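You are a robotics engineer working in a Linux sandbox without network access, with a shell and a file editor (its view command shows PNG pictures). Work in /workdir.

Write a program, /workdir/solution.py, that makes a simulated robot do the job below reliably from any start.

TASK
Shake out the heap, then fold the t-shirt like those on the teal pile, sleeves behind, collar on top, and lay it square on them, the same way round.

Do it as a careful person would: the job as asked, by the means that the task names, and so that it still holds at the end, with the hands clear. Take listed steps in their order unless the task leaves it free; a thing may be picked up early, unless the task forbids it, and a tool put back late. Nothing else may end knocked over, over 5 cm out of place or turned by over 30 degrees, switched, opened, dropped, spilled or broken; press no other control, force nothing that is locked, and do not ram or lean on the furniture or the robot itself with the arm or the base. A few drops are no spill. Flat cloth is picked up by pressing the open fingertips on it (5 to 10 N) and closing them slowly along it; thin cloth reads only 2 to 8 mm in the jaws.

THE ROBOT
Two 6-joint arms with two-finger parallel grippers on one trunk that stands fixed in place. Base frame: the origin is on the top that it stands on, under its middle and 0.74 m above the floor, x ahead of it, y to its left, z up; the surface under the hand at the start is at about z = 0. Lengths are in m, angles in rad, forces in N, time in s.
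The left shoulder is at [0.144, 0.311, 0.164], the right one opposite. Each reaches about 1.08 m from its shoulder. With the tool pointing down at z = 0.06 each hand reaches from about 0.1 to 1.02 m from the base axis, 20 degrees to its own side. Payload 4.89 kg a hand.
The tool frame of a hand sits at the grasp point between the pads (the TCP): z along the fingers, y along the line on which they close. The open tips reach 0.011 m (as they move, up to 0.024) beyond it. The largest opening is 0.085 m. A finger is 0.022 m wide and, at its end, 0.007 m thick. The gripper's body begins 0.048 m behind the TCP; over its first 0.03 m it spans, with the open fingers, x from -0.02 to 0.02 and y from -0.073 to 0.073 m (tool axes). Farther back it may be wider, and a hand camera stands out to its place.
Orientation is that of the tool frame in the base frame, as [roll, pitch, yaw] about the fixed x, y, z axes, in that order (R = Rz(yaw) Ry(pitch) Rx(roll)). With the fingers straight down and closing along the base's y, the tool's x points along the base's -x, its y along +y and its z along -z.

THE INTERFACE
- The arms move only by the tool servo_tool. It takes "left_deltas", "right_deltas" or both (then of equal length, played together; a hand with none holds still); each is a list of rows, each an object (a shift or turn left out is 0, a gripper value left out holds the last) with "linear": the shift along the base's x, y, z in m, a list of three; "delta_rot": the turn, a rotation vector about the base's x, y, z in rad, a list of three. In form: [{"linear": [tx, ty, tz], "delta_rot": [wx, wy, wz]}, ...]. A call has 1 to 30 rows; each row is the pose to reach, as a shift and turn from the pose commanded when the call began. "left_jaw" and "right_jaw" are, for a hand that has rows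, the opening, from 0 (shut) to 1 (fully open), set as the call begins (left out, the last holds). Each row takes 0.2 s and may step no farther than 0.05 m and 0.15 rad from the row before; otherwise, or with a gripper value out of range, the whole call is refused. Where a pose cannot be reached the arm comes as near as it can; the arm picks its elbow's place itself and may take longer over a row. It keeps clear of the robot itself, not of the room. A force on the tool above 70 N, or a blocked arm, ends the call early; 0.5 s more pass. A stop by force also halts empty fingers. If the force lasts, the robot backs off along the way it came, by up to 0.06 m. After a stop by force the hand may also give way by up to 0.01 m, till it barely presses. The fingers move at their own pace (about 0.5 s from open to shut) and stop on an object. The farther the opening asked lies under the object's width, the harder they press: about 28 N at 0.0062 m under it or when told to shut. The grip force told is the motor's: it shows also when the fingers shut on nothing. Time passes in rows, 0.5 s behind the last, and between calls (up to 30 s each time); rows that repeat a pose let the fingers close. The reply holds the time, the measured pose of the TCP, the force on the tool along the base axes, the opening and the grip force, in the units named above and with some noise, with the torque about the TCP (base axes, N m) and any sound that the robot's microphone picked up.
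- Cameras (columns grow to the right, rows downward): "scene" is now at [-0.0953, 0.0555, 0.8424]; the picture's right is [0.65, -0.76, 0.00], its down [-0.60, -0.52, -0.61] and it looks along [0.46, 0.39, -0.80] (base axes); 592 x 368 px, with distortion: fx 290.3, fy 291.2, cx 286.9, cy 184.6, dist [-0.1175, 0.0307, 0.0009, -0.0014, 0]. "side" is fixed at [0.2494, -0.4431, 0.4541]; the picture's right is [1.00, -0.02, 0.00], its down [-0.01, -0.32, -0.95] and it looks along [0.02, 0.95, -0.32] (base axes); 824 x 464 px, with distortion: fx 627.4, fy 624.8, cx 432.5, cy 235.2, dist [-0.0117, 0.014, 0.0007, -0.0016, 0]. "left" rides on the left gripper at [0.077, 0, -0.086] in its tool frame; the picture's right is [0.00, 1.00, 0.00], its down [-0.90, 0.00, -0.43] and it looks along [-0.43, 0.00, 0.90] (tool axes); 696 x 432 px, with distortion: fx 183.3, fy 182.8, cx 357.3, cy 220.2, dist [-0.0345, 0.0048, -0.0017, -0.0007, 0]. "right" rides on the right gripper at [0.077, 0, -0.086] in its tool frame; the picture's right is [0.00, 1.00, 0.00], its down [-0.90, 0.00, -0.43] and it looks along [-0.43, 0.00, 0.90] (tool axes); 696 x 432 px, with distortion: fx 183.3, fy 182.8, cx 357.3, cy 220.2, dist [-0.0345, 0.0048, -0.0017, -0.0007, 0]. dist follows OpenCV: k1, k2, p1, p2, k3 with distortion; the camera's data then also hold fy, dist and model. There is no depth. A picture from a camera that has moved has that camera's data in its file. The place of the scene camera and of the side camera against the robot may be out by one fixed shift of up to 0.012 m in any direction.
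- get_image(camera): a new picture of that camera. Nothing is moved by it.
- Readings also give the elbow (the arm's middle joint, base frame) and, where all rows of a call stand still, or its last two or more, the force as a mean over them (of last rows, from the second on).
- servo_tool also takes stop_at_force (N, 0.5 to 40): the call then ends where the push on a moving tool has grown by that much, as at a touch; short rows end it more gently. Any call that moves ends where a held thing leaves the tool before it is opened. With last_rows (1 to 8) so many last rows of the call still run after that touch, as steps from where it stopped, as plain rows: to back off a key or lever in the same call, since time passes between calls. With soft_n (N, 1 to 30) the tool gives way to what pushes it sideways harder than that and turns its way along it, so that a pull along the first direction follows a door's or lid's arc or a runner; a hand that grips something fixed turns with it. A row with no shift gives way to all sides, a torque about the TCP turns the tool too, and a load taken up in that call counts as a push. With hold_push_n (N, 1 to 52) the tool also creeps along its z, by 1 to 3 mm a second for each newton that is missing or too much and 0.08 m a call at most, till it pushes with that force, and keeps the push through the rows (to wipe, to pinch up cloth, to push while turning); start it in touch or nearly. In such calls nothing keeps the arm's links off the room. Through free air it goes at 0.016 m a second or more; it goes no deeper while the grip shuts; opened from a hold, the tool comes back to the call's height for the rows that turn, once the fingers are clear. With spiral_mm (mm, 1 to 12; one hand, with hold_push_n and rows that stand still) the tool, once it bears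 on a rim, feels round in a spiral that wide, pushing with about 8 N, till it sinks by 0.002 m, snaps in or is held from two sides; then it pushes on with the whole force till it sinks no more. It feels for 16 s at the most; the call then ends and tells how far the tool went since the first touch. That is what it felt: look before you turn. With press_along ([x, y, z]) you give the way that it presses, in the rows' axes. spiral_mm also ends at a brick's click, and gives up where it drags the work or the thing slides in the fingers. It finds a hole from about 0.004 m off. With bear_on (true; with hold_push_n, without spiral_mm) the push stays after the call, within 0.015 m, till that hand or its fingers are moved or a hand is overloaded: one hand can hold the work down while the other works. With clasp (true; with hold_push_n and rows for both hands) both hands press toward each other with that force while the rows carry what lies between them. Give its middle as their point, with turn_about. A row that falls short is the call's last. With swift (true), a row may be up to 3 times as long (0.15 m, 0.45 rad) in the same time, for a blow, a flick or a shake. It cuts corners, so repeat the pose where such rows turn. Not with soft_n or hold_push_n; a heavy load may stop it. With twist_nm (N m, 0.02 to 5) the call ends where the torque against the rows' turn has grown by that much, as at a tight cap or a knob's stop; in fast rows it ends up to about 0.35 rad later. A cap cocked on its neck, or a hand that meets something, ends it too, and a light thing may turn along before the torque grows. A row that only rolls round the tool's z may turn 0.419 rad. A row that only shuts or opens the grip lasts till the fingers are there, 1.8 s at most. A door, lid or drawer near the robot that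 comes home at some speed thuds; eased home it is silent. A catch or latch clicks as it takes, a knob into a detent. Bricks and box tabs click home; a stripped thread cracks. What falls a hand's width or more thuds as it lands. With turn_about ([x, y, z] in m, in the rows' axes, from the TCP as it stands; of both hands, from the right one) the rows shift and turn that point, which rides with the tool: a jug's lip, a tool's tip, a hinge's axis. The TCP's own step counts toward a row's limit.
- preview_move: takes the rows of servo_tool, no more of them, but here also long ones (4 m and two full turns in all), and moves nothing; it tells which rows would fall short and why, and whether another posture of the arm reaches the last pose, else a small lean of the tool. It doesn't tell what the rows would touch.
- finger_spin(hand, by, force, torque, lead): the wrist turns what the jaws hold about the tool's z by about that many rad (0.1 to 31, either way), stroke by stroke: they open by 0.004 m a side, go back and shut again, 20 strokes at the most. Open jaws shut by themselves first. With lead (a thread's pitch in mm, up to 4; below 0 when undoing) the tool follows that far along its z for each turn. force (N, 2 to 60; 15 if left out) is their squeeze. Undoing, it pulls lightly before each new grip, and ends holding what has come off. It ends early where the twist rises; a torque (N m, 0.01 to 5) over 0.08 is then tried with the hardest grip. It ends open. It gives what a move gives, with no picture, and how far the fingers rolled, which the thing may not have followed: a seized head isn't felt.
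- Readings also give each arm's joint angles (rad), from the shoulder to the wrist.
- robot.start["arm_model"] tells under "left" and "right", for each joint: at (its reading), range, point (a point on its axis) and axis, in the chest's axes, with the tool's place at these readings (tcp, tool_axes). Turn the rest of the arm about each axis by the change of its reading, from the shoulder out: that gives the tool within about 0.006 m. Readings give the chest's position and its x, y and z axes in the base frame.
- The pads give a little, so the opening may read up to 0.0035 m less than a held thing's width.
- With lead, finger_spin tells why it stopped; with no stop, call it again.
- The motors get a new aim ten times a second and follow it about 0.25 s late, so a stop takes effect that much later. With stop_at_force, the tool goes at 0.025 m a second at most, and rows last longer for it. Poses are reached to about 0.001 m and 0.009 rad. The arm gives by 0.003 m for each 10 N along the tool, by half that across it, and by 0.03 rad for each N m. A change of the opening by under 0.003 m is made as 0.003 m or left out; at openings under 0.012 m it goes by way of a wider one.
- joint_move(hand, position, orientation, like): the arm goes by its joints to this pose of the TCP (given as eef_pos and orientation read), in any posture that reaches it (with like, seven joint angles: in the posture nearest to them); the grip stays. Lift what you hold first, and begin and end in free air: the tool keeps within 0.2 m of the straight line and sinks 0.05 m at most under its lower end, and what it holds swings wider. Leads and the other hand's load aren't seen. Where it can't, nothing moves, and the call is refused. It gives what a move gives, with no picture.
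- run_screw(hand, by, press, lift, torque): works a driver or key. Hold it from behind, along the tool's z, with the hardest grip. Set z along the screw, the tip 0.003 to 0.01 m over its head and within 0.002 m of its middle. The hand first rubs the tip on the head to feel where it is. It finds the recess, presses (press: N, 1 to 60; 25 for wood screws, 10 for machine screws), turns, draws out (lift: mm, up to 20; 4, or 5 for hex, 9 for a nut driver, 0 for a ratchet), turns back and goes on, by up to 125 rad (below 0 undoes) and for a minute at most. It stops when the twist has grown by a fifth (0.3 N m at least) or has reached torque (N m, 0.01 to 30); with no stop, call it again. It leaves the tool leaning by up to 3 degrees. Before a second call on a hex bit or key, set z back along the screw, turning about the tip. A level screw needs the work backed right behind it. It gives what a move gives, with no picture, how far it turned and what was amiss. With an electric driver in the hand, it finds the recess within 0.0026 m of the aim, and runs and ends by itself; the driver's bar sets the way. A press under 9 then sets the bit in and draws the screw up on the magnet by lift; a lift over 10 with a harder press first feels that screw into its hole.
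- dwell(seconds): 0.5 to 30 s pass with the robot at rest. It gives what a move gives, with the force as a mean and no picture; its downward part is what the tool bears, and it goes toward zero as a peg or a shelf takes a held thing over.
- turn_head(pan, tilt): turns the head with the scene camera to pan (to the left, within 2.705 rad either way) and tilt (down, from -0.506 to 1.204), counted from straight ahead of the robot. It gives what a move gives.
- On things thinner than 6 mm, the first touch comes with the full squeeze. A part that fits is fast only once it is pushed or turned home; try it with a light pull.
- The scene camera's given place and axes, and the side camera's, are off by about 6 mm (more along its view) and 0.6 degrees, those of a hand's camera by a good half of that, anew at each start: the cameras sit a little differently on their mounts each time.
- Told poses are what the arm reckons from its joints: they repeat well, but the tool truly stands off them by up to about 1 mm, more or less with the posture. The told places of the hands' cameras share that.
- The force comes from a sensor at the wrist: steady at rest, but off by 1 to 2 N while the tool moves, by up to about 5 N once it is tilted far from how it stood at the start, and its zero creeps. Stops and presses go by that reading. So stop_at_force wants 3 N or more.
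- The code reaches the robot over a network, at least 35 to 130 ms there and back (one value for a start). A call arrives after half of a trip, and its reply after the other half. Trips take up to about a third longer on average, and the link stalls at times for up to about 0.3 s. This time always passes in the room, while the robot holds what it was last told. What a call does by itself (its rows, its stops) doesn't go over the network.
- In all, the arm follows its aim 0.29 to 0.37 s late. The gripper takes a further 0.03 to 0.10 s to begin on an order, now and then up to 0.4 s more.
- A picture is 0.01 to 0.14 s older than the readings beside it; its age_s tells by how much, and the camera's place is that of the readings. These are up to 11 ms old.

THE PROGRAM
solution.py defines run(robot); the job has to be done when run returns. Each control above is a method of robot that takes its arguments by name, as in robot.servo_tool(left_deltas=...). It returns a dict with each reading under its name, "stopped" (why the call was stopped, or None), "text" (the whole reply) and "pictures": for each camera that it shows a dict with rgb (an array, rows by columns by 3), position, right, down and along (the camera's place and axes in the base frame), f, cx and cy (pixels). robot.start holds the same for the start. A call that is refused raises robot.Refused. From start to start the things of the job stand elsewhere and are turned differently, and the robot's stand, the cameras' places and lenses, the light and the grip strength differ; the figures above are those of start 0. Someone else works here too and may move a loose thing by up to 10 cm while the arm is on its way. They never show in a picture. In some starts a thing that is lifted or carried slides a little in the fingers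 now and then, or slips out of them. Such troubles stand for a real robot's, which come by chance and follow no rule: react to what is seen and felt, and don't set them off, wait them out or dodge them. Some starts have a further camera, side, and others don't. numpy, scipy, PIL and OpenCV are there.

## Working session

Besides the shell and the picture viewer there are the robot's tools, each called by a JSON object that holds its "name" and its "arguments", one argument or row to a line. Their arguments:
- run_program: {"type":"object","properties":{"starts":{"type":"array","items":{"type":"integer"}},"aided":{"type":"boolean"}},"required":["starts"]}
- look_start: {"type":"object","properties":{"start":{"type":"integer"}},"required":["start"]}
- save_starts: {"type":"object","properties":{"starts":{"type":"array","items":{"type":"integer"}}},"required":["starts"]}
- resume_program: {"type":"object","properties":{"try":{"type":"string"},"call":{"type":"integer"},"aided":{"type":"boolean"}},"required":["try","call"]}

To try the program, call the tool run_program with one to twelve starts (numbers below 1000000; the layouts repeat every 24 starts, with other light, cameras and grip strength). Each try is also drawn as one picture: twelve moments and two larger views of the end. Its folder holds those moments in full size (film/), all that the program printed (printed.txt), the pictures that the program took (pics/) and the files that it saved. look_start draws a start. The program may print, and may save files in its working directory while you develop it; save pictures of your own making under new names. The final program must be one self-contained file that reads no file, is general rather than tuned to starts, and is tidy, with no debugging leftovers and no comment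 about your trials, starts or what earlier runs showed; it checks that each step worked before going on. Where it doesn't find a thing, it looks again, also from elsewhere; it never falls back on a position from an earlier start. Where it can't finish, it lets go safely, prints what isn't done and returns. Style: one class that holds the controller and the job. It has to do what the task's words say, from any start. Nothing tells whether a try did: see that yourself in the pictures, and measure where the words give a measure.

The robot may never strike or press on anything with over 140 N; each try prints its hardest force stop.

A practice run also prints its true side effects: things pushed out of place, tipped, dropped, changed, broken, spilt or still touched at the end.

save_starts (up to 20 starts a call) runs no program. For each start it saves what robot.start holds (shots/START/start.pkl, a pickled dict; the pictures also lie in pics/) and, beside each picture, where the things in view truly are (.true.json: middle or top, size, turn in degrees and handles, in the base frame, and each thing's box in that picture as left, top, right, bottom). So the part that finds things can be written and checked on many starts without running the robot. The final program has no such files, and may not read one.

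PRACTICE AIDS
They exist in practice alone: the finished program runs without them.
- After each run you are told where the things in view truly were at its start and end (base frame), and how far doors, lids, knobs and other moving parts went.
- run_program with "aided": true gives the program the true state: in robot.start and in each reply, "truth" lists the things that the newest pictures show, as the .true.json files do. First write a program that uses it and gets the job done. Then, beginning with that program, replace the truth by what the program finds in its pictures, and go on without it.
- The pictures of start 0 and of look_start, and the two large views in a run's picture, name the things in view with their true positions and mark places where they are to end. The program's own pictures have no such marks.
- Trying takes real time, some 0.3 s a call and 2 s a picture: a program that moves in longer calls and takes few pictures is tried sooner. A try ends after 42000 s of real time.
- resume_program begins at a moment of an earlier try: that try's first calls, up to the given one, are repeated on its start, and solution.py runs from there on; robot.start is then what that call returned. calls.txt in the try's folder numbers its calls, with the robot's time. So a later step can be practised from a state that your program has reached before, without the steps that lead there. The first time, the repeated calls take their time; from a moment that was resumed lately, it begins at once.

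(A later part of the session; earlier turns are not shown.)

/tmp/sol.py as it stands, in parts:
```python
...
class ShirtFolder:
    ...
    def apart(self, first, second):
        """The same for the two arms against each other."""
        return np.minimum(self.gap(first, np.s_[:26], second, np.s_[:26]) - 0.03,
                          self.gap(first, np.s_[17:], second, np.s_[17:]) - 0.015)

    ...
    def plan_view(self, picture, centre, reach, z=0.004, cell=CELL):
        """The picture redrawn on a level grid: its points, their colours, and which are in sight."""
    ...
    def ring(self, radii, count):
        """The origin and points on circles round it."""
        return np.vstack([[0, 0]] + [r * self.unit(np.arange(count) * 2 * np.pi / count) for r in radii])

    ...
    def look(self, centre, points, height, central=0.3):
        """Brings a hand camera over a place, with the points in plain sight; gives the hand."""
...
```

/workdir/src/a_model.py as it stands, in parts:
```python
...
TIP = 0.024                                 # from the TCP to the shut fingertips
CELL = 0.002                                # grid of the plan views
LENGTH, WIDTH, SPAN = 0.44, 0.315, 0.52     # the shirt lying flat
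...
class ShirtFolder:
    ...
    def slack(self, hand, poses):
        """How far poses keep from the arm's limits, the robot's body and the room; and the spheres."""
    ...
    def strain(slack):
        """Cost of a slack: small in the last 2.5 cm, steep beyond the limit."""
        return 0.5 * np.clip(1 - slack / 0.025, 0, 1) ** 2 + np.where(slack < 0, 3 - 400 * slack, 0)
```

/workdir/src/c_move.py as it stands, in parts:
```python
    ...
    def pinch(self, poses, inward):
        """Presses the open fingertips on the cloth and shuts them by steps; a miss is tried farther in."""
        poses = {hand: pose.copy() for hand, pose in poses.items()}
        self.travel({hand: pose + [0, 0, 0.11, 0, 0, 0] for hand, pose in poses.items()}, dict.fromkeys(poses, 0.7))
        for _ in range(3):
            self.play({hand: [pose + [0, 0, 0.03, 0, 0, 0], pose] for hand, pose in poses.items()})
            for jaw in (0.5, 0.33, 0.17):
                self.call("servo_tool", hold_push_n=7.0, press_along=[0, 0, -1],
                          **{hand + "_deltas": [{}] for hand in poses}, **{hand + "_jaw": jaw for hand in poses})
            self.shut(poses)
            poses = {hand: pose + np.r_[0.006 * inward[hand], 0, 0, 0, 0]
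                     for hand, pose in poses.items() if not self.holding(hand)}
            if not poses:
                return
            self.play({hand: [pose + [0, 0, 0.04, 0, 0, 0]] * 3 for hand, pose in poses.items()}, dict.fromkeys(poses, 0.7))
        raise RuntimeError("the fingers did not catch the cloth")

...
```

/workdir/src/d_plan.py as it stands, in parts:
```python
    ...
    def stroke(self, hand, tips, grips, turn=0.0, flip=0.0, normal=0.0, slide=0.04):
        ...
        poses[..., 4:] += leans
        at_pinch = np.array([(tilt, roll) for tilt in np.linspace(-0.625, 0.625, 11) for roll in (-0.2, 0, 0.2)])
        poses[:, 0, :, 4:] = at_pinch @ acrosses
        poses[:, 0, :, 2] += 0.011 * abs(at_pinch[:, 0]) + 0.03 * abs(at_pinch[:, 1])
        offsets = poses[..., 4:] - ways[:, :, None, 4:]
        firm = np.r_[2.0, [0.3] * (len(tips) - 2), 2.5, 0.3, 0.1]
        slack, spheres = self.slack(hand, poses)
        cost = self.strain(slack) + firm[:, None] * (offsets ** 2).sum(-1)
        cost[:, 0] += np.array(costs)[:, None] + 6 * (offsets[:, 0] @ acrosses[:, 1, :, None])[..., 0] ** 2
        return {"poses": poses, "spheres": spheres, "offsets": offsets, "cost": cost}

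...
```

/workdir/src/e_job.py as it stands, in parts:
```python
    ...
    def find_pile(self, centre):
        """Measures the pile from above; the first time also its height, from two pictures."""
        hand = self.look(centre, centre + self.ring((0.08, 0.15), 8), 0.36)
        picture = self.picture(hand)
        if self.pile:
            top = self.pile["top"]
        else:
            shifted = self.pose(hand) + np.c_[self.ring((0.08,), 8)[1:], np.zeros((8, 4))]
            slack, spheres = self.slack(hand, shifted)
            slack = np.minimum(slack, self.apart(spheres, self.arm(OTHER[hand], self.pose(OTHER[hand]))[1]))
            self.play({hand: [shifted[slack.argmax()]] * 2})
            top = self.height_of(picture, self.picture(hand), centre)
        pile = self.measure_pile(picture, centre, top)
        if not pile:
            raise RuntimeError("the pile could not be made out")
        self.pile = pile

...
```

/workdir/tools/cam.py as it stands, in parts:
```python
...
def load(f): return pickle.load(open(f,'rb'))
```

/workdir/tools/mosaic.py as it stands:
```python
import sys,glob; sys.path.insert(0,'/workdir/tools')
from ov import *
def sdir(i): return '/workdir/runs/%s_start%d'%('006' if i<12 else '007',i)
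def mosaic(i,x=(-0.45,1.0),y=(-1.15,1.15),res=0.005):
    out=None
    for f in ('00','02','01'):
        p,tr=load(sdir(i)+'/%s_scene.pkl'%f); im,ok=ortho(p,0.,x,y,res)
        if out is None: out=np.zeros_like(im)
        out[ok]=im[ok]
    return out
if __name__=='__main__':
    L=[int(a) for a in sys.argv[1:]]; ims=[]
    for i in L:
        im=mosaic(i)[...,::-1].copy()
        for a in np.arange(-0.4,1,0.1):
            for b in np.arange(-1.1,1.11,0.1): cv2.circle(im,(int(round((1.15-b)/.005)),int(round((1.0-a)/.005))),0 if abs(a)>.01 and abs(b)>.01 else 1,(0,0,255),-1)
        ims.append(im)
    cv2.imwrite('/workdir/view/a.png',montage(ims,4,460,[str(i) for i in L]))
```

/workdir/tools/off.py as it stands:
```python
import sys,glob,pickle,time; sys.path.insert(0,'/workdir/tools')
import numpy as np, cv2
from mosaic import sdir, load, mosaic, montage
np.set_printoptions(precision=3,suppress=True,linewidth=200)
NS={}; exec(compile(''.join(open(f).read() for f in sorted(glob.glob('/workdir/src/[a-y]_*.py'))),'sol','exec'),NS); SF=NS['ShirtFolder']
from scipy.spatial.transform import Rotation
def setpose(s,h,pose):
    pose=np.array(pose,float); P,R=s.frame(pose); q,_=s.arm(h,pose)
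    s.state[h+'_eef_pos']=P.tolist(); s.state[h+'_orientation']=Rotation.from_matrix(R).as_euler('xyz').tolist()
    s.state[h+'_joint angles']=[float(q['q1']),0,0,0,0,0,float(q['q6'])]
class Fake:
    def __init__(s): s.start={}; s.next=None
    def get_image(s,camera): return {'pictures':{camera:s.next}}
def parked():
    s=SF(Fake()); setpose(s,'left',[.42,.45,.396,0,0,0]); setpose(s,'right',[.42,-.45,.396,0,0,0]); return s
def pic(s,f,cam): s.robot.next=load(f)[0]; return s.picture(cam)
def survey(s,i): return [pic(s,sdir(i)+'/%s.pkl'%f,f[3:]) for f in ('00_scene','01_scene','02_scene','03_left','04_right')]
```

```bash
cd /workdir; cat src/b_see.py src/z_dev.py src/zz_var.py; cat tools/mock.py
```

```text
    # ---------------------------------------------------------------- pictures

    @staticmethod
    def project(picture, points):
        """Pixel of each point, and whether it lies in the picture."""
        d = points - picture["position"]
        depth = d @ picture["along"]
        x, y = (d @ picture[k] / np.maximum(depth, 1e-3) for k in ("right", "down"))
        k1, k2, p1, p2, k3 = picture.get("dist", np.zeros(5))
        r2 = x * x + y * y
        radial = 1 + r2 * (k1 + r2 * (k2 + r2 * k3))
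        u = picture["f"] * (x * radial + 2 * p1 * x * y + p2 * (r2 + 2 * x * x)) + picture["cx"]
        v = picture.get("fy", picture["f"]) * (y * radial + p1 * (r2 + 2 * y * y) + 2 * p2 * x * y) + picture["cy"]
        rows, columns = picture["rgb"].shape[:2]
        inside = (depth > 0.01) & (r2 < 6) & (u > 1) & (u < columns - 2) & (v > 1) & (v < rows - 2)
        return np.where(inside, u, -1).astype("f4"), np.where(inside, v, -1).astype("f4"), inside

    def hidden(self, eye, points, spheres, radii):
        """Whether a sphere stands between the eye (..., 3) and each of the points (n, 3)."""
        rays = points - eye[..., None, :]
        rays /= np.linalg.norm(rays, axis=-1, keepdims=True)
        centres = spheres - eye[..., None, :]
        tangent = np.sqrt(np.maximum((centres ** 2).sum(-1) - radii ** 2, 1e-6))
        return (rays @ np.swapaxes(centres, -1, -2) > tangent[..., None, :]).any(-1)

    def screens(self, hand, poses, own_camera):
        """Spheres and radii of an arm as far as it can block a view."""
        spheres, radii = self.arm(hand, poses)[1], self.RADII + 0.012
        radii[2:6] += 0.008
        tcp, rot = self.frame(poses)
        fingers = [tcp + z * rot[..., 2] + y * rot[..., 1] for z in (-0.02, -0.005, 0.008) for y in (-0.048, 0.048)]
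        base = [tcp * 0 + [0.06, 0.42 * SIDE[hand], z] for z in (0.02, 0.1, 0.17)]
        keep = np.r_[:23] if own_camera else np.r_[:28]
        if own_camera:
            radii[19:23] = 0.04, 0.04, 0.028, 0.028
        return (np.concatenate([spheres[..., keep, :], np.stack(fingers + base, -2)], -2),
                np.r_[radii[keep], [0.016] * 6, [0.08] * 3])

    def picture(self, camera):
        picture = dict(self.robot.get_image(camera=camera)["pictures"][camera])
        for key in ("position", "right", "down", "along"):
            picture[key] = np.asarray(picture[key], float)
        parts = [self.screens(hand, self.pose(hand), hand == camera) for hand in HANDS]
        pole = np.linspace([0.03, 0, 0.03], [-0.09, 0, 0.45], 9)
        picture["screens"] = (np.concatenate([parts[0][0], parts[1][0], pole]),
                              np.r_[parts[0][1], parts[1][1], [0.05] * 9])
        return picture

    def plan_view(self, picture, centre, reach, z=0.004, cell=CELL):
        """The picture redrawn on a level grid: its points, their colours, and which are in sight."""
        steps = np.arange(-reach, reach, cell)
        grid = np.stack(np.meshgrid(centre[0] + steps, centre[1] + steps, indexing="ij"), -1)
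        points = np.concatenate([grid, np.full(grid.shape[:2] + (1,), z)], -1)
        u, v, inside = self.project(picture, points)
        colours = cv2.remap(picture["rgb"].astype("f4"), u, v, cv2.INTER_LINEAR)
        coarse = points[::3, ::3]
        blocked = self.hidden(picture["position"], coarse.reshape(-1, 3), *picture["screens"])
        blocked = np.kron(blocked.reshape(coarse.shape[:2]), np.ones((3, 3), bool))[:len(steps), :len(steps)]
        return grid, colours, inside & ~blocked

    @staticmethod
    def balanced(colours, seen):
        """Colours divided by that of the bare table, which is the commonest pale one."""
        sample = colours[seen]
        pale = sample[(np.ptp(sample, axis=1) < 0.3 * sample.max(1)) & (sample[:, 0] > 0.6 * sample[:, 0].mean())]
        return colours / np.maximum(np.median(pale, 0), 1) if len(pale) else colours / 128

    def teal(self, colours, seen):
        red, green, blue = np.moveaxis(cv2.GaussianBlur(self.balanced(colours, seen), (0, 0), 0.7), -1, 0)
        sure = seen & (green - red > 0.16 * (green + red) + 0.02) & (blue < 1.17 * green)
        if not sure.any():
            return sure
        fringe = seen & ndimage.binary_dilation(sure, iterations=2)
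        return sure | (fringe & (green - red > 0.5 * np.median((green - red)[sure])))

    def find_table(self, pictures):
        """The table's four sides as (outward normal, offset, whether a wall stands on it)."""
        places, slopes, tints = [], [], []
        for picture in pictures:
            grid, colours, seen = self.plan_view(picture, (0.3, 0), 1.2, 0, 0.005)
            logs = cv2.GaussianBlur(np.log(self.balanced(colours, seen) + 0.06), (0, 0), 1.0)
            near_cloth = ndimage.binary_dilation(self.teal(colours, seen), iterations=9)
            seen = ndimage.binary_erosion(seen, iterations=5) & ~near_cloth
            slope = np.stack(np.gradient(logs, axis=(0, 1)), -1)
            places.append(grid[seen])
            slopes.append((slope / (np.linalg.norm(slope, axis=(-1, -2), keepdims=True) + 0.01))[seen])
            tints.append((logs[..., 0] - logs[..., 2])[seen])
        places, slopes, tints = (np.concatenate(x) for x in (places, slopes, tints))

        def edges(heading, keep):
            """Strength of long straight edges square to a heading, by offset in 5 mm steps."""
            bins = np.round(places[keep] @ self.unit(heading) / 0.005).astype(int) + 400
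            across = slopes[keep] @ self.unit(heading)
            mean = np.array([np.bincount(bins, across[:, k], 800) for k in range(3)])
            mean /= np.bincount(bins, minlength=800) + 40
            return np.linalg.norm(mean - ndimage.median_filter(mean, (1, 15)), axis=0)

        def squareness(heading):
            return sum((edges(heading + k * np.pi / 2, np.s_[::3]) ** 2).sum() for k in (0, 1))

        def abreast(k):
            return np.all([places @ normals[k - j] < max(offsets[k - j], 0.2) for j in (1, 3)], 0)

        heading = max(np.radians(np.arange(0, 90, 1.5)), key=squareness)
        heading = max(heading + np.radians(np.arange(-1, 1.1, 0.25)), key=squareness)
        normals = [self.unit(heading + k * np.pi / 2) for k in range(4)]
        offsets = np.full(4, 0.5)
        for k in list(range(4)) * 2:
            strength = edges(heading + k * np.pi / 2, abreast(k))[410:]
            peaks = (strength > max(0.2, 0.45 * strength.max())) & (strength == ndimage.maximum_filter(strength, 5))
            offsets[k] = 0.05 + 0.005 * peaks.argmax() if peaks.any() else 1.0
        sides = []
        for k in range(4):
            beyond = abreast(k) & (abs(places @ normals[k] - offsets[k] - 0.14) < 0.11)
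            open_side = beyond.sum() > 200 and np.mean(tints[beyond] > 0.2) > 0.35
            sides.append((normals[k], offsets[k], not open_side))
        return sides

    def on_table(self, points):
        """How far points lie inside the table's edges."""
        return np.min([offset - points[..., :2] @ normal for normal, offset, _ in self.table], 0)

    def blobs(self, grid, mask, least):
        """The patches of a mask that cover at least that area, largest first."""
        labels, count = ndimage.label(mask)
        areas = np.bincount(labels.ravel())[1:] * (grid[1, 0, 0] - grid[0, 0, 0]) ** 2
        return [labels == k + 1 for k in np.argsort(-areas) if areas[k] >= least]

    @staticmethod
    def hull(mask):
        corners = cv2.convexHull(cv2.findNonZero(mask.astype("u1")))
        return cv2.fillConvexPoly(np.zeros(mask.shape, "u1"), corners, 1) > 0

    def box_round(self, points, heading=None):
        """The least box round points, its heading the one nearest to the given one."""
        found = np.radians(cv2.minAreaRect((points * 1000).astype("f4"))[2])
        if heading is not None:
            found = heading + self.wrap(4 * (found - heading)) / 4
        local = points @ self.axes(found).T
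        low, high = local.min(0), local.max(0)
        return {"centre": (low + high) / 2 @ self.axes(found), "heading": found, "size": high - low + CELL}

    def find_things(self, pictures):
        """Rough places of the pile, which is square and shows its print, and of the heap."""
        votes, looks = 0, 0
        for picture in pictures:
            grid, colours, seen = self.plan_view(picture, (0.3, 0), 1.1, 0.03, 0.005)
            votes, looks = votes + self.teal(colours, seen), looks + seen
        cloth = ndimage.binary_closing((votes > 0.45 * looks) & (self.on_table(grid) > -0.02))
        found = []
        for blob in self.blobs(grid, cloth, 0.003):
            filled = ndimage.binary_fill_holes(blob)
            box = self.box_round(grid[filled])
            likeness = filled.sum() * 0.005 ** 2 / box["size"].prod() + 2 * (1 - blob.sum() / filled.sum())
            found.append((likeness - 4 * abs(box["size"] - 0.21).max(), box["centre"]))
        found.sort(key=lambda item: -item[0])
        return [centre for _, centre in found]

    def measure_pile(self, picture, centre, top):
        """The pile as a box that heads toward its collar, which lies away from the print."""
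        grid, colours, seen = self.plan_view(picture, centre, 0.26, top - 0.005)
        cloth = ndimage.binary_opening(self.teal(colours, seen), iterations=2)
        blobs = self.blobs(grid, cloth, 0.015)
        if not blobs:
            return None
        blob = min(blobs, key=lambda b: np.linalg.norm(grid[b].mean(0) - centre))
        whole = self.hull(blob)
        box = self.box_round(grid[whole])
        printed = ndimage.binary_erosion(whole, iterations=8) & seen & ~cloth
        if printed.sum() < 100 or box["size"].max() > 0.3 or (ndimage.binary_dilation(whole) & ~seen).sum() > 120:
            return None
        away = box["centre"] - grid[printed].mean(0)
        return dict(self.box_round(grid[whole], self.angle(away)), top=top)

    def height_of(self, first, second, centre):
        """The height at which two pictures of a patterned top agree best."""
        def likeness(z):
            (_, a, seen_a), (_, b, seen_b) = (self.plan_view(p, centre, 0.07, z) for p in (first, second))
            both = seen_a & seen_b
            return np.corrcoef(a[both][:, 0], b[both][:, 0])[0, 1] if both.sum() > 500 else -1
        return max(np.arange(0.01, 0.13, 0.002), key=likeness)

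    def outline(self, picture, centre, reach, z=0.004):
        """The shirt in a picture: its points, how deep each lies within it, and how much print shows."""
        grid, colours, seen = self.plan_view(picture, centre, reach, z)
        seen &= self.on_table(grid) > -0.05
        cloth = self.teal(colours, seen)
        if self.pile:
            eye = picture["position"]
            for level in np.linspace(0, self.pile["top"], 4):
                cloth &= self.to_box(eye[:2] + (grid - eye[:2]) * (eye[2] - level) / (eye[2] - z), self.pile) > 0.008
        blobs = self.blobs(grid, ndimage.binary_opening(cloth), 0.01)
        if not blobs:
            return None
        whole = ndimage.binary_fill_holes(blobs[0])
        seen[[0, -1]], seen[:, [0, -1]] = False, False
        return {"points": grid[whole], "depth": ndimage.distance_transform_edt(whole)[whole] * CELL - CELL / 2,
                "print": (whole & seen & ~cloth).sum() * CELL ** 2, "area": whole.sum() * CELL ** 2,
                "cut": (ndimage.binary_dilation(whole) & ~seen).sum() * CELL}

    def outermost(self, shape, heading, inset=INSET):
        """The point farthest toward a heading that lies that far within the outline."""
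        inner = shape["points"][shape["depth"] >= inset - CELL / 4]
        reach = inner @ self.unit(heading)
        return inner[reach > reach.max() - 0.0015].mean(0)

    def find_cuffs(self, shape):
        """The two right-angled corners that lie farthest apart, each as its pinch and outward heading."""
        points, rim = shape["points"][shape["depth"] < 0.03], shape["points"][shape["depth"] < CELL]
        distance = np.linalg.norm(rim[:, None] - points, axis=-1)
        small, large = ((distance < r).sum(1) * CELL ** 2 / (np.pi * r * r) for r in (0.013, 0.026))
        blunt = np.maximum(large - 0.31, 0) + np.maximum(large - small + 0.02, 0)
        score = np.linalg.norm(rim[:, None] - rim, axis=-1) - 0.12 * (blunt[:, None] + blunt)
        cuffs = []
        for k in np.unravel_index(score.argmax(), score.shape):
            heading = self.angle(rim[k] - points[distance[k] < 0.026].mean(0))
            cuffs.append((rim[k] - 0.024 * self.unit(heading), heading))
        return cuffs


import os, pickle, time, traceback, builtins, copy
np.set_printoptions(precision=3, suppress=True, linewidth=200)
_log = None
def log(*a):
    global _log
    _log = _log or open('log.txt', 'a')
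    builtins.print(*a, file=_log, flush=True)
class Dev(ShirtFolder):
    step = 'start'; count = 0; extra = True
    def call(self, name, **k):
        t = time.time(); r = super().call(name, **k); L = self.state
        n = max([len(v) for kk, v in k.items() if kk.endswith('deltas')] + [0])
        log('   ', name, n, 't', L['t'], 'real %.0f' % (time.time() - t), *[x for h in HANDS for x in (h[0].upper(), self.pose(h), L[h + '_ft_force'], L[h + '_grip_width'])], r.get('stopped') or '')
        return r
    def save(self, p, name):
        pickle.dump((p, None), open('%02d_%s_%s.pkl' % (self.count, self.step, name), 'wb')); self.count += 1
    def picture(self, cam):
        p = super().picture(cam); self.save(p, 'look' if cam != 'scene' else 'scene'); return p
    def snap(self, name, cams):
        for cam in cams:
            if self.extra and cam in self.robot.start['pictures']: self.save(self.robot.get_image(camera=cam)['pictures'][cam], name + cam[:2])
    def take(self, plan, middle):
        cost, paths = plan
        log('PLAN', self.step, 'cost %.1f' % cost, 'apart %.3f' % self.apart(*[self.arm(h, paths[h])[1] for h in HANDS]).min() if len(paths) == 2 else '')
        for h, p in paths.items(): log('PLAN  ', h, 'slack %.3f' % self.slack(h, p)[0].min(), p[0], p[-3], 'spin %.0f leans %.2f %.2f' % (np.degrees(p[-3, 3] - p[0, 3]), np.linalg.norm(p[0, 4:]), np.linalg.norm(p[-3, 4:])))
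        r = super().take(plan, middle); log('PINCH', self.step, [self.state[h + '_grip_width'] for h in HANDS]); return r
    def carry(self, paths, first, last, **k):
        super().carry(paths, first, last, **k)
        if last != -2: self.snap('hang', ('side', 'scene'))
    def release(self, paths, *a, **k):
        self.snap('down', ('side',) + (HANDS if self.step != 'shake_out' else ())); super().release(paths, *a, **k)
    def centre_line(self, *a):
        r = super().centre_line(*a); log('FLAT', r); return r
    def box_round(self, *a):
        r = super().box_round(*a)
        if self.step != 'survey': log('BOX', self.step, r)
        return r
def _stage(name):
    f = getattr(ShirtFolder, name)
    def g(self, *a, **k):
        old = self.step; self.step = name; log('STEP', name, self.state['t'], a if len(str(a)) < 300 else ''); r = f(self, *a, **k); log('DONE', name, self.state['t'], r if len(str(r)) < 300 else '', self.pile if name in ('survey', 'stack') else ''); self.step = old; return r
    setattr(Dev, name, g)
for _n in STAGES if 'STAGES' in globals() else ('survey', 'shake_out', 'lay_out', 'fold_sides', 'fold_in_half', 'stack', 'check'): _stage(_n)
def run(robot):
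    n = int(os.getcwd().split('start')[-1]); variant(n)
    try: Dev(robot).do_job()
    except Exception: log(traceback.format_exc()); print(traceback.format_exc())
STARTS = [2, 10, 11, 12, 17, 20, 0, 1, 3, 13, 22, 5]
def variant(n):
    i = STARTS.index(n) if n in STARTS else 0
    only = lambda k: tuple(0 if j == k else 8 for j in range(3))
    GRIPS['hem'] = ((0.4, 0.8) if i < 6 else (0.0, 0.3)) + (only(i % 3),)
    GRIPS['collar'] = (0.5, 1.0, only((i + i // 3) % 3))
    GRIPS['side'] = (0.3, 0.8, only(i % 2))
    GRIPS['sleeve'] = (0.3, 0.9, None) if i // 2 % 2 else (0.0, 0.5, None)
    GRIPS['packet'] = (0.2, 0, only((i + 2 * (i // 3)) % 3))
    log('VARIANT', GRIPS)
"""kinematic mock: no cloth physics; the shirt's outline is scripted by stage"""
from off import *
import os
src=''.join(open(f).read() for f in sorted(glob.glob('/workdir/src/*.py'))); G={}; exec(compile(src,'solution','exec'),G); open('/tmp/sol.py','w').write(src)
L=pickle.load(open('/workdir/tools/layouts.pkl','rb'))
class Mock:
    class Refused(Exception): pass
    def __init__(m,i):
        m.i=i; m.start=pickle.load(open('/workdir/shots/%d/start.pkl'%i,'rb')); m.s=s=SF(m); s.state=dict(m.start); s.table=L[i]['table']; s.pile=L[i]['pile']; m.worst={}; m.n=0; m.rel=[]
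        c=L[i]['cuffs']; a=s.angle(c[1]-c[0]); m.poly=c.mean(0)+np.array([(-.125,.012),(-.08,-.05),(-.04,-.09),(.04,-.09),(.085,-.04),(.126,0),(.085,.04),(.04,.09),(-.04,.09),(-.07,.05)])@s.axes(a); m.print=None
    def reply(m): return dict(m.s.state,stopped=None)
    def turn_head(m,pan,tilt): m.s.state['head pan, tilt']=[pan,tilt]; m.s.state['t']+=1.3; return m.reply()
    def servo_tool(m,**k):
        s=m.s; P={}; n=0
        for h in ('left','right'):
            rows=k.get(h+'_deltas')
            if rows is None: continue
            assert 0<len(rows)<=30 and n in(0,len(rows)); n=len(rows)
            p0,R0=s.frame(s.pose(h)); pl,Rl=p0,R0; P[h]=[]; f=3 if k.get('swift') else 1
            for r in rows:
                p=p0+r.get('linear',[0,0,0]); R=Rotation.from_rotvec(r.get('delta_rot',[0,0,0])).as_matrix()@R0
                assert np.linalg.norm(p-pl)<=0.05*f and Rotation.from_matrix(R@Rl.T).magnitude()<=0.15*f,(p-pl,Rotation.from_matrix(R@Rl.T).magnitude())
                pl,Rl=p,R; s.state[h+'_eef_pos']=p.tolist(); s.state[h+'_orientation']=Rotation.from_matrix(R).as_euler('xyz').tolist(); q=s.pose(h); setpose(s,h,q); P[h].append(q)
            if h+'_jaw' in k:
                was=s.state[h+'_grip_width']; s.state[h+'_grip_width']=max(0.085*k[h+'_jaw'],0.004)
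                if was<0.005 and k[h+'_jaw']>0: m.rel.append(P[h][0][:2])
                if k[h+'_jaw']==0: m.got=np.array([s.pose(x)[:2] for x in ('left','right')])
        sp={}
        for h in ('left','right'):
            sl,sp[h]=s.slack(h,np.array(P.get(h,[s.pose(h)]*n))); key=(m.job.step,'free' if k.get('swift') else 'work'); m.worst[key]=min(m.worst.get(key,1),sl.min())
        m.worst[key]=min(m.worst[key],s.apart(sp['left'],sp['right']).min())
        if len(m.rel)==2: m.released(np.array(m.rel)); m.rel=[]
        s.state['t']=round(s.state['t']+0.2*n+0.6+(0.6 if 'hold_push_n' in k else 0),1); return m.reply()
    def released(m,p):
        s=m.s; m.n+=1; c=p.mean(0); a=s.angle(p[0]-p[1])-np.pi/2; sym=lambda h:np.vstack([h,np.array(h)[::-1]*[1,-1]])
        if m.n<=2 and np.cos(s.pile['heading'])<0: a+=np.pi
        if m.n==1: m.poly=c+sym([(-.31,.157),(-.07,.157),(-.05,.22),(.015,.25)])@s.axes(a); m.print=c-0.05*s.unit(a)
        if m.n==2: m.c,m.a=c-0.2*s.unit(a),a; m.half=np.array([(0.22,0.157),(-0.04,0.157),(-0.03,0.215),(-0.11,0.26),(-0.21,0.058),(-0.22,0.05),(-0.212,0)]); m.poly=m.c+sym(m.half)@s.axes(a); m.print=None
        strip=np.array([(.22,.09),(-.195,.09),(-.21,.058),(-.22,.05),(-.212,0)])
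        if m.n==3:
            sg=np.sign((m.got.mean(0)-m.c)@s.axes(m.a)[1]); m.poly=m.c+np.vstack([strip,m.half[::-1]*[1,-1]])*[1,sg]@s.axes(m.a)
        if m.n==4: m.poly=m.c+sym(strip)@s.axes(m.a)
        if m.n==5: m.poly=m.c+sym([(0,.09),(.21,.09),(.225,.05)])@s.axes(m.a); m.print=m.c+0.08*s.unit(m.a)
        if m.n==6: m.poly=None
    def get_image(m,camera):
        s=m.s
        if camera in('scene','side'):
            k=int(round(s.state['head pan, tilt'][0]/0.9))+1; return {'pictures':{camera:load(sdir(m.i)+'/%02d_scene.pkl'%k)[0]}}
        l=s.lens(camera); P,R=s.frame(s.pose(camera)); p=dict(l,position=P+R@l['position'],**{k:R@l[k] for k in('right','down','along')})
        im=np.full(l['rgb'].shape,150,'u1')
        def draw(poly,z,col):
            poly=np.vstack([np.linspace(a,b,12) for a,b in zip(poly,np.roll(poly,-1,0))]); u,v,ok=s.project(p,np.c_[poly,np.full(len(poly),z)])
            if ok.sum()>2: cv2.fillPoly(im,[np.round(np.c_[u,v][ok]*16).astype('i4')],col,cv2.LINE_AA,4)
        star=np.array([(0.045 if k%2 else 0.025)*s.unit(k*np.pi/6) for k in range(12)])
        if m.poly is not None: draw(m.poly,0.004,(45,110,100))
        if m.poly is not None and m.print is not None: draw(m.print+star,0.004,(160,160,160))
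        q=s.pile; draw(q['centre']+q['size']/2*np.array([(1,1),(1,-1),(-1,-1),(-1,1)])@s.axes(q['heading']),0.038,(45,110,100)); draw(q['centre']-0.03*s.unit(q['heading'])+star,0.042,(160,160,160))
        p['rgb']=im; return {'pictures':{camera:p}}
if __name__=='__main__':
    for i in map(int,sys.argv[1:]):
        d='/tmp/mock_start%d'%i; os.system('rm -rf %s; mkdir %s'%(d,d)); os.chdir(d); G['_log']=None; G['variant'](i); t=time.time()
        m=Mock(i); m.job=G['Dev'](m); m.job.extra=False; m.job.do_job()
        print(i,'t',m.s.state['t'],'cpu %.0f'%(time.time()-t),'released',m.n,{k:round(float(v),3) for k,v in m.worst.items() if v<-0.002},flush=True)
```

```bash
cd /workdir; (tools/py tools/mock.py 2 10 11 12 17 20 > /tmp/m1.txt 2>&1 &) ; tools/py tools/mock.py 0 1 3 13 22 5; sleep 5; cat /tmp/m1.txt
```

```text
0 t 131.2 cpu 11 released 6 {('stack', 'work'): -0.004}
Not done: the pile could not be made out
1 t 108.2 cpu 10 released 5 {}
3 t 126.0 cpu 10 released 6 {('fold_in_half', 'work'): -0.011}
13 t 124.8 cpu 11 released 6 {('shake_out', 'free'): -0.026, ('shake_out', 'work'): -0.006, ('fold_sides', 'free'): -0.064, ('fold_sides', 'work'): -0.049, ('fold_in_half', 'work'): -0.004}
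22 t 126.0 cpu 10 released 6 {('shake_out', 'free'): -0.013, ('shake_out', 'work'): -0.005, ('fold_sides', 'free'): -0.05, ('fold_sides', 'work'): -0.008, ('fold_in_half', 'work'): -0.012, ('stack', 'free'): -0.008}
5 t 131.6 cpu 11 released 6 {('stack', 'work'): -0.006}
2 t 128.4 cpu 10 released 6 {}
10 t 127.4 cpu 11 released 6 {}
11 t 130.2 cpu 10 released 6 {('fold_sides', 'free'): -0.008}
12 t 126.4 cpu 10 released 6 {}
17 t 130.8 cpu 10 released 6 {('fold_sides', 'free'): -0.008}
20 t 127.6 cpu 12 released 6 {}
```

```bash
cd /workdir; grep -v '^   ' /tmp/mock_start13/log.txt | cut -c1-260; echo; tail -8 /tmp/mock_start1/log.txt | cut -c1-260; cat tools/off.py; cat tools/grid.py
```

```text
VARIANT {'hem': (0.0, 0.3, (0, 8, 8)), 'plain': (0, 0, (0.5, 0, 0)), 'sleeve': (0.0, 0.5, None), 'side': (0.3, 0.8, (8, 0, 8)), 'collar': (0.5, 1.0, (0, 8, 8)), 'packet': (0.2, 0, (0, 8, 8))}
STEP survey 0.0 ()
DONE survey 9.4 [ 0.229 -0.233] {'centre': array([0.41 , 0.179]), 'heading': np.float64(3.0816644716861217), 'size': array([0.236, 0.196]), 'top': np.float64(0.042)}
STEP shake_out 9.4 (array([ 0.229, -0.233]), (array([ 0.34, -0.14]), np.float64(2.6179938779914878)))
PLAN shake_out cost 1.3 apart 0.034
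PLAN   left slack 0.046 [ 0.236 -0.131  0.008 -1.529  0.     0.   ] [ 0.23  -0.048  0.04  -1.593  0.     0.   ] spin -4 leans 0.00 0.00
PLAN   right slack 0.008 [ 0.249 -0.334  0.011  0.168  0.246  0.042] [ 0.23  -0.512  0.04   0.104  0.141 -0.141] spin -4 leans 0.25 0.20
PINCH shake_out [0.004, 0.004]
DONE shake_out 32.4 (array([ 0.38, -0.28]), np.float64(-3.141592653589793)) 
STEP lay_out 32.4 ((array([ 0.38, -0.28]), np.float64(-3.141592653589793)), (array([ 0.34, -0.14]), np.float64(2.6179938779914878)))
PLAN lay_out cost 1.7 apart 0.038
PLAN   left slack 0.024 [ 0.523 -0.173  0.008  0.     0.     0.   ] [ 0.221  0.054  0.014 -0.524 -0.26   0.15 ] spin -30 leans 0.00 0.30
PLAN   right slack 0.005 [ 0.523 -0.389  0.008  0.     0.     0.   ] [ 0.113 -0.134  0.014 -0.524 -0.118  0.009] spin -30 leans 0.00 0.12
PINCH lay_out [0.004, 0.004]
DONE lay_out 53.0 None 
STEP fold_sides 53.0 ((array([ 0.34, -0.14]), np.float64(2.6179938779914878)),)
FLAT (array([ 0.34 , -0.141]), np.float64(2.6157931607715494), np.float64(0.44375639966178776), np.float64(0.3167905013964439))
PLAN fold_sides cost 2.2 apart 0.011
PLAN   left slack 0.003 [ 0.094 -0.16   0.009 -2.882 -0.121 -0.032] [ 0.141 -0.094  0.02  -1.311 -0.005  0.773] spin 90 leans 0.12 0.77
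PLAN   right slack 0.019 [ 0.311 -0.398  0.012  1.745  0.065 -0.369] [ 0.441 -0.161  0.025  0.345  0.471  0.169] spin -80 leans 0.38 0.50
PINCH fold_sides [0.004, 0.004]
PLAN fold_sides cost 0.9 apart 0.090
PLAN   left slack 0.018 [ 0.234  0.083  0.011 -1.311 -0.064  0.242] [ 0.2    0.01   0.02  -2.882 -0.353 -0.205] spin -90 leans 0.25 0.41
PLAN   right slack 0.036 [0.548 0.014 0.008 1.045 0.    0.   ] [ 0.411 -0.221  0.025  1.045 -0.051 -0.432] spin 0 leans 0.00 0.44
PINCH fold_sides [0.004, 0.004]
DONE fold_sides 87.0 (array([ 0.34 , -0.141]), np.float64(2.6157931607715494)) 
STEP fold_in_half 87.0 (array([ 0.34 , -0.141]), np.float64(2.6157931607715494))
BOX fold_in_half {'centre': array([ 0.34, -0.14]), 'heading': np.float64(2.615741576078587), 'size': array([0.441, 0.185])}
PLAN fold_in_half cost 4.7 apart 0.002
PLAN   right slack 0.006 [ 0.461 -0.295  0.013  2.616  0.432 -0.251] [ 0.136 -0.107  0.03   2.616 -0.865  0.082] spin 0 leans 0.50 0.87
PLAN   left slack 0.013 [ 0.536 -0.169  0.019 -0.526  0.533 -0.078] [ 0.208  0.021  0.03  -0.526 -0.723  0.361] spin 0 leans 0.54 0.81
PINCH fold_in_half [0.004, 0.004]
DONE fold_in_half 104.2 (array([ 0.237, -0.081]), np.float64(2.615741576078587)) 
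STEP stack 104.2 (array([ 0.237, -0.081]), np.float64(2.615741576078587))
BOX stack {'centre': array([0.41 , 0.179]), 'heading': np.float64(1.5102642731140496), 'size': array([0.196, 0.236])}
BOX stack {'centre': array([0.41 , 0.179]), 'heading': np.float64(3.0810605999089464), 'size': array([0.236, 0.196])}
BOX stack {'centre': array([ 0.243, -0.084]), 'heading': np.float64(2.6191892378467765), 'size': array([0.225, 0.181])}
PLAN stack cost 2.3 apart 0.011
PLAN   right slack 0.008 [ 0.14  -0.103  0.021  2.619 -0.316 -0.049] [ 0.326  0.116  0.067  3.081 -0.212 -0.188] spin 26 leans 0.32 0.28
PLAN   left slack 0.024 [ 0.207  0.015  0.019 -0.522 -0.009  0.236] [ 0.334  0.251  0.067 -0.061  0.012  0.212] spin 26 leans 0.24 0.21
PINCH stack [0.004, 0.004]
DONE stack 123.8 None {'centre': array([0.41 , 0.179]), 'heading': np.float64(3.0810605999089464), 'size': array([0.236, 0.196]), 'top': np.float64(0.042)}
STEP check 123.8 ()
DONE check 124.8 None 

PINCH fold_in_half [0.004, 0.004]
    servo_tool 19 t 102.6 real 0 L [0.473 0.239 0.03  0.392 0.443 0.863] [0.0, 0.0, 0.0] 0.004 R [0.525 0.108 0.03  3.534 0.244 0.382] [0.0, 0.0, 0.0] 0.004 
    servo_tool 9 t 105.0 real 0 L [0.51  0.254 0.14  0.392 0.252 1.054] [0.0, 0.0, 0.0] 0.02975 R [ 0.562  0.124  0.14   3.534 -0.026  0.382] [0.0, 0.0, 0.0] 0.02975 
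DONE fold_in_half 105.0 (array([0.43 , 0.145]), np.float64(0.39234018745232235)) 
STEP stack 105.0 (array([0.43 , 0.145]), np.float64(0.39234018745232235))
    servo_tool 7 t 107.0 real 0 L [0.51  0.254 0.14  0.392 0.252 1.054] [0.0, 0.0, 0.0] 0.02975 R [ 0.076 -0.143  0.231  2.    -0.175  0.303] [0.0, 0.0, 0.0] 0.085 
BOX stack {'centre': array([ 0.085, -0.174]), 'heading': np.float64(0.15101534856127022), 'size': array([0.236, 0.197])}
    servo_tool 3 t 108.2 real 0 L [0.51  0.254 0.14  0.392 0.252 1.054] [0.0, 0.0, 0.0] 0.051000000000000004 R [ 0.076 -0.143  0.231  2.    -0.175  0.303] [0.0, 0.0, 0.0] 0.051000000000000004 
import sys,glob,pickle,time; sys.path.insert(0,'/workdir/tools')
import numpy as np, cv2
from mosaic import sdir, load, mosaic, montage
np.set_printoptions(precision=3,suppress=True,linewidth=200)
NS={}; exec(compile(''.join(open(f).read() for f in sorted(glob.glob('/workdir/src/[a-y]_*.py'))),'sol','exec'),NS); SF=NS['ShirtFolder']
from scipy.spatial.transform import Rotation
def setpose(s,h,pose):
    pose=np.array(pose,float); P,R=s.frame(pose); q,_=s.arm(h,pose)
    s.state[h+'_eef_pos']=P.tolist(); s.state[h+'_orientation']=Rotation.from_matrix(R).as_euler('xyz').tolist()
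    s.state[h+'_joint angles']=[float(q['q1']),0,0,0,0,0,float(q['q6'])]
class Fake:
    def __init__(s): s.start={}; s.next=None
    def get_image(s,camera): return {'pictures':{camera:s.next}}
def parked():
    s=SF(Fake()); setpose(s,'left',[.42,.45,.396,0,0,0]); setpose(s,'right',[.42,-.45,.396,0,0,0]); return s
def pic(s,f,cam): s.robot.next=load(f)[0]; return s.picture(cam)
def survey(s,i): return [pic(s,sdir(i)+'/%s.pkl'%f,f[3:]) for f in ('00_scene','01_scene','02_scene','03_left','04_right')]
import sys,glob,os; sys.path.insert(0,'/workdir/tools')
from ov import *
# grid.py run width spec...  one row per start
ds=sorted(glob.glob('/workdir/runs/'+sys.argv[1]+'*'),key=lambda d:int(d.split('start')[1])); W=int(sys.argv[2])
if 'S' in os.environ: ds=[d for d in ds if d.split('start')[1] in os.environ['S'].split(',')]
X=eval(os.environ.get('X','(0.1,0.7)')); Y=eval(os.environ.get('Y','(-0.16,0.44)'))
ims=[];lab=[]
for d in ds:
    for s in sys.argv[3:]:
        k,n=s.split(':'); f=sorted(sum([glob.glob(d+'/'+m+'*.pkl') for m in n.split(',')],[]))
        ims.append({'r':raw,'z':tips,'c':lambda f:crop(f,W),'t':lambda f:top(f,x=X,y=Y,res=(Y[1]-Y[0])/W)}[k](f[0]) if f else np.zeros((10,W,3),'u1')); lab.append(d.split('start')[1]+' '+n)
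cv2.imwrite('/workdir/view/a.png',montage(ims,int(os.environ.get('C',len(sys.argv)-3)),W,lab))
```

```bash
cd /workdir; python3 - <<'E'
import re
p='src/d_plan.py'; s=open(p).read()
s=s.replace("""        cost[:, 0] += np.array(costs)[:, None] + 6 *""","""        cost[:, 0] += self.strain(self.slack(hand, poses[:, 0] + HOVER)[0])
        cost[:, 0] += np.array(costs)[:, None] + 6 *""")
open(p,'w').write(s)
p='src/a_model.py'; s=open(p).read()
s=s.replace("CELL = 0.002 ","HOVER = np.array([0, 0, 0.085, 0, 0, 0])    # from a pinch to the pose that it is approached from\nCELL = 0.002 ")
open(p,'w').write(s)
p='src/c_move.py'; s=open(p).read()
s=s.replace("pose + [0, 0, 0.11, 0, 0, 0] for hand","pose + HOVER for hand")
open(p,'w').write(s)
E
cat > /tmp/t.py <<'E'
from off import *
s=parked(); p=load(sorted(glob.glob('/tmp/mock_start1/*stack_look*'))[0])[0]
grid,col,seen=s.plan_view(p,np.array([0.085,-0.174]),0.26,0.037)
im=col.astype('u1'); im[~seen]//=2
cv2.imwrite('/workdir/view/a.png',np.hstack([cv2.resize(im[::-1,::-1,::-1],(432,432)),p['rgb'][...,::-1]]))
E
tools/py /tmp/t.py
```

```text
(no output)
```

View /workdir/view/a.png

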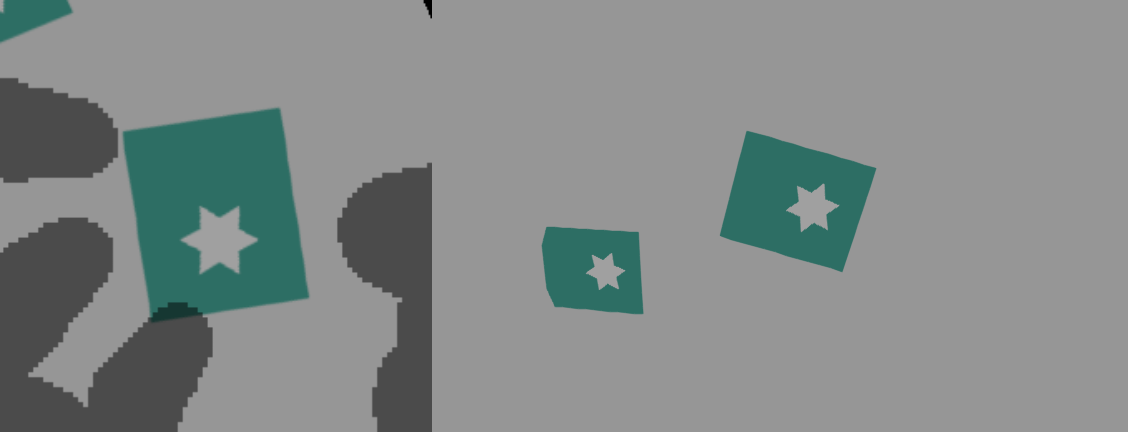

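```bash
cd /workdir; python3 - <<'E'
p='src/b_see.py'; s=open(p).read()
s=s.replace("& ~seen).sum() > 120:","& ~seen).sum() > 400:")
open(p,'w').write(s)
p='src/e_job.py'; s=open(p).read()
s=s.replace("hand = self.look(centre, centre + self.ring((0.08, 0.15), 8), 0.36)","hand = self.look(centre, centre + self.ring((0.08, 0.15), 16), 0.36)")
open(p,'w').write(s)
E
(tools/py tools/mock.py 2 10 11 12 17 20 > /tmp/m1.txt 2>&1 &) ; tools/py tools/mock.py 0 1 3 13 22 5; sleep 5; cat /tmp/m1.txt; cat src/*.py > solution.py
```

```text
0 t 131.4 cpu 12 released 6 {('stack', 'work'): -0.004}
1 t 131.0 cpu 11 released 6 {('stack', 'work'): -0.036}
3 t 126.2 cpu 10 released 6 {('fold_in_half', 'work'): -0.011}
13 t 124.8 cpu 11 released 6 {('fold_sides', 'free'): -0.059, ('fold_sides', 'work'): -0.037, ('fold_in_half', 'work'): -0.004}
22 t 126.0 cpu 11 released 6 {('fold_sides', 'free'): -0.05, ('fold_sides', 'work'): -0.003, ('fold_in_half', 'work'): -0.012}
5 t 131.6 cpu 11 released 6 {('stack', 'free'): -0.004, ('stack', 'work'): -0.007}
2 t 128.6 cpu 10 released 6 {}
10 t 127.4 cpu 11 released 6 {}
11 t 130.2 cpu 11 released 6 {}
12 t 126.4 cpu 10 released 6 {}
17 t 130.8 cpu 10 released 6 {}
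20 t 127.6 cpu 12 released 6 {}
```

```bash
cd /workdir; python3 - <<'E'
p='tools/mock.py'; s=open(p).read()
s=s.replace("m.worst[key]=min(m.worst.get(key,1),sl.min())","m.worst[key]=min(m.worst.get(key,1),sl.min())\n            if sl.min()<-0.008: G['log']('NEG',h,np.round(sl,3),P.get(h,[0]*n)[sl.argmin()])")
s=s.replace("        m.worst[key]=min(m.worst[key],s.apart(sp['left'],sp['right']).min())","        ap=s.apart(sp['left'],sp['right']); m.worst[key]=min(m.worst[key],ap.min())\n        if ap.min()<-0.008: G['log']('NEG apart',np.round(ap,3))")
open(p,'w').write(s)
E
tools/py tools/mock.py 1 13 22 3; for i in 1 13 22 3; do echo == $i; grep -B1 -A1 NEG /tmp/mock_start$i/log.txt | cut -c1-250; done
```

```text
1 t 131.0 cpu 10 released 6 {('stack', 'work'): -0.036}
13 t 124.8 cpu 9 released 6 {('fold_sides', 'free'): -0.059, ('fold_sides', 'work'): -0.037, ('fold_in_half', 'work'): -0.004}
22 t 126.0 cpu 9 released 6 {('fold_sides', 'free'): -0.05, ('fold_sides', 'work'): -0.003, ('fold_in_half', 'work'): -0.012}
3 t 126.2 cpu 8 released 6 {('fold_in_half', 'work'): -0.011}
== 1
    servo_tool 23 t 122.0 real 0 L [-0.036 -0.125  0.29  -1.418  0.464 -0.069] [0.0, 0.0, 0.0] 0.004 R [-0.016 -0.258  0.29   1.723 -0.452 -0.167] [0.0, 0.0, 0.0] 0.004 
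NEG right [ 0.065  0.058  0.043  0.027  0.015  0.008 -0.036 -0.022 -0.004 -0.004 -0.001  0.003  0.006  0.008  0.01   0.006  0.003  0.002  0.003  0.004  0.007  0.015  0.018  0.019  0.021  0.023] [ 0.053 -0.248  0.186  1.723 -0.135 -0.036]
NEG apart [ 0.014  0.014  0.019  0.026  0.016  0.003 -0.009 -0.021 -0.03  -0.036 -0.036 -0.031 -0.022 -0.01  -0.001  0.01   0.022  0.034  0.046  0.057  0.068  0.062  0.052  0.043  0.034  0.026]
    servo_tool 26 t 127.8 real 0 L [ 0.155 -0.096  0.067 -1.418  0.167  0.228] [0.0, 0.0, 0.0] 0.004 R [ 0.176 -0.229  0.067  1.723  0.648 -0.167] [0.0, 0.0, 0.0] 0.004 
== 13
PLAN   right slack 0.019 [ 0.311 -0.398  0.012  1.745  0.065 -0.369] [ 0.441 -0.161  0.025  0.345  0.471  0.169] spin -80 leans 0.38 0.50
NEG apart [ 0.15   0.144  0.146  0.14   0.149  0.14   0.123  0.112  0.12   0.091  0.048 -0.001 -0.059]
    servo_tool 13 t 58.4 real 0 L [ 0.094 -0.16   0.094 -2.882 -0.121 -0.032] [0.0, 0.0, 0.0] 0.0595 R [ 0.311 -0.398  0.097  1.745  0.065 -0.369] [0.0, 0.0, 0.0] 0.0595 
NEG apart [-0.037 -0.008  0.012]
    servo_tool 3 t 59.6 real 0 L [ 0.094 -0.16   0.009 -2.882 -0.121 -0.032] [0.0, 0.0, 0.0] 0.0595 R [ 0.311 -0.398  0.012  1.745  0.065 -0.369] [0.0, 0.0, 0.0] 0.0595 
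== 22
PLAN   left slack 0.015 [ 0.095 -0.16   0.009 -2.093  0.062  0.108] [ 0.135 -0.09   0.02  -2.093  0.399  0.693] spin 0 leans 0.12 0.80
NEG right [-0.037 -0.05   0.013  0.094  0.114  0.104  0.068  0.037] [ 0.205 -0.224  0.121  0.497 -0.165  0.275]
NEG apart [ 0.2    0.08   0.021  0.066  0.111  0.068  0.018 -0.012]
    servo_tool 8 t 59.0 real 0 L [ 0.095 -0.16   0.094 -2.093  0.062  0.108] [0.0, 0.0, 0.0] 0.0595 R [ 0.31  -0.398  0.102  1.049  0.049 -0.316] [0.0, 0.0, 0.0] 0.0595 
--
PINCH fold_in_half [0.004, 0.004]
NEG right [ 0.091  0.092  0.095  0.093  0.094  0.084  0.054  0.033  0.021  0.003 -0.008 -0.012 -0.007  0.002  0.016  0.029  0.029  0.031  0.035  0.026  0.016  0.014  0.013  0.012] [ 0.266 -0.176  0.155 -0.408 -0.221  0.206]
    servo_tool 24 t 103.0 real 0 L [ 0.203  0.014  0.03  -1.3    0.213  0.483] [0.0, 0.0, 0.0] 0.004 R [ 0.14  -0.1    0.03   0.271 -0.822 -0.126] [0.0, 0.0, 0.0] 0.004 
== 3
PINCH fold_in_half [0.004, 0.004]
NEG right [ 0.091  0.097  0.101  0.104  0.103  0.103  0.072  0.048  0.032  0.007 -0.007 -0.011 -0.004  0.01   0.027  0.032  0.034  0.028  0.031  0.028  0.021  0.016  0.012] [ 0.246 -0.162  0.154 -0.261 -0.218  0.163]
    servo_tool 23 t 101.8 real 0 L [ 0.165  0.014  0.03  -1.176 -0.385  0.503] [0.0, 0.0, 0.0] 0.004 R [ 0.117 -0.105  0.03   0.395 -0.923 -0.185] [0.0, 0.0, 0.0] 0.004 
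```

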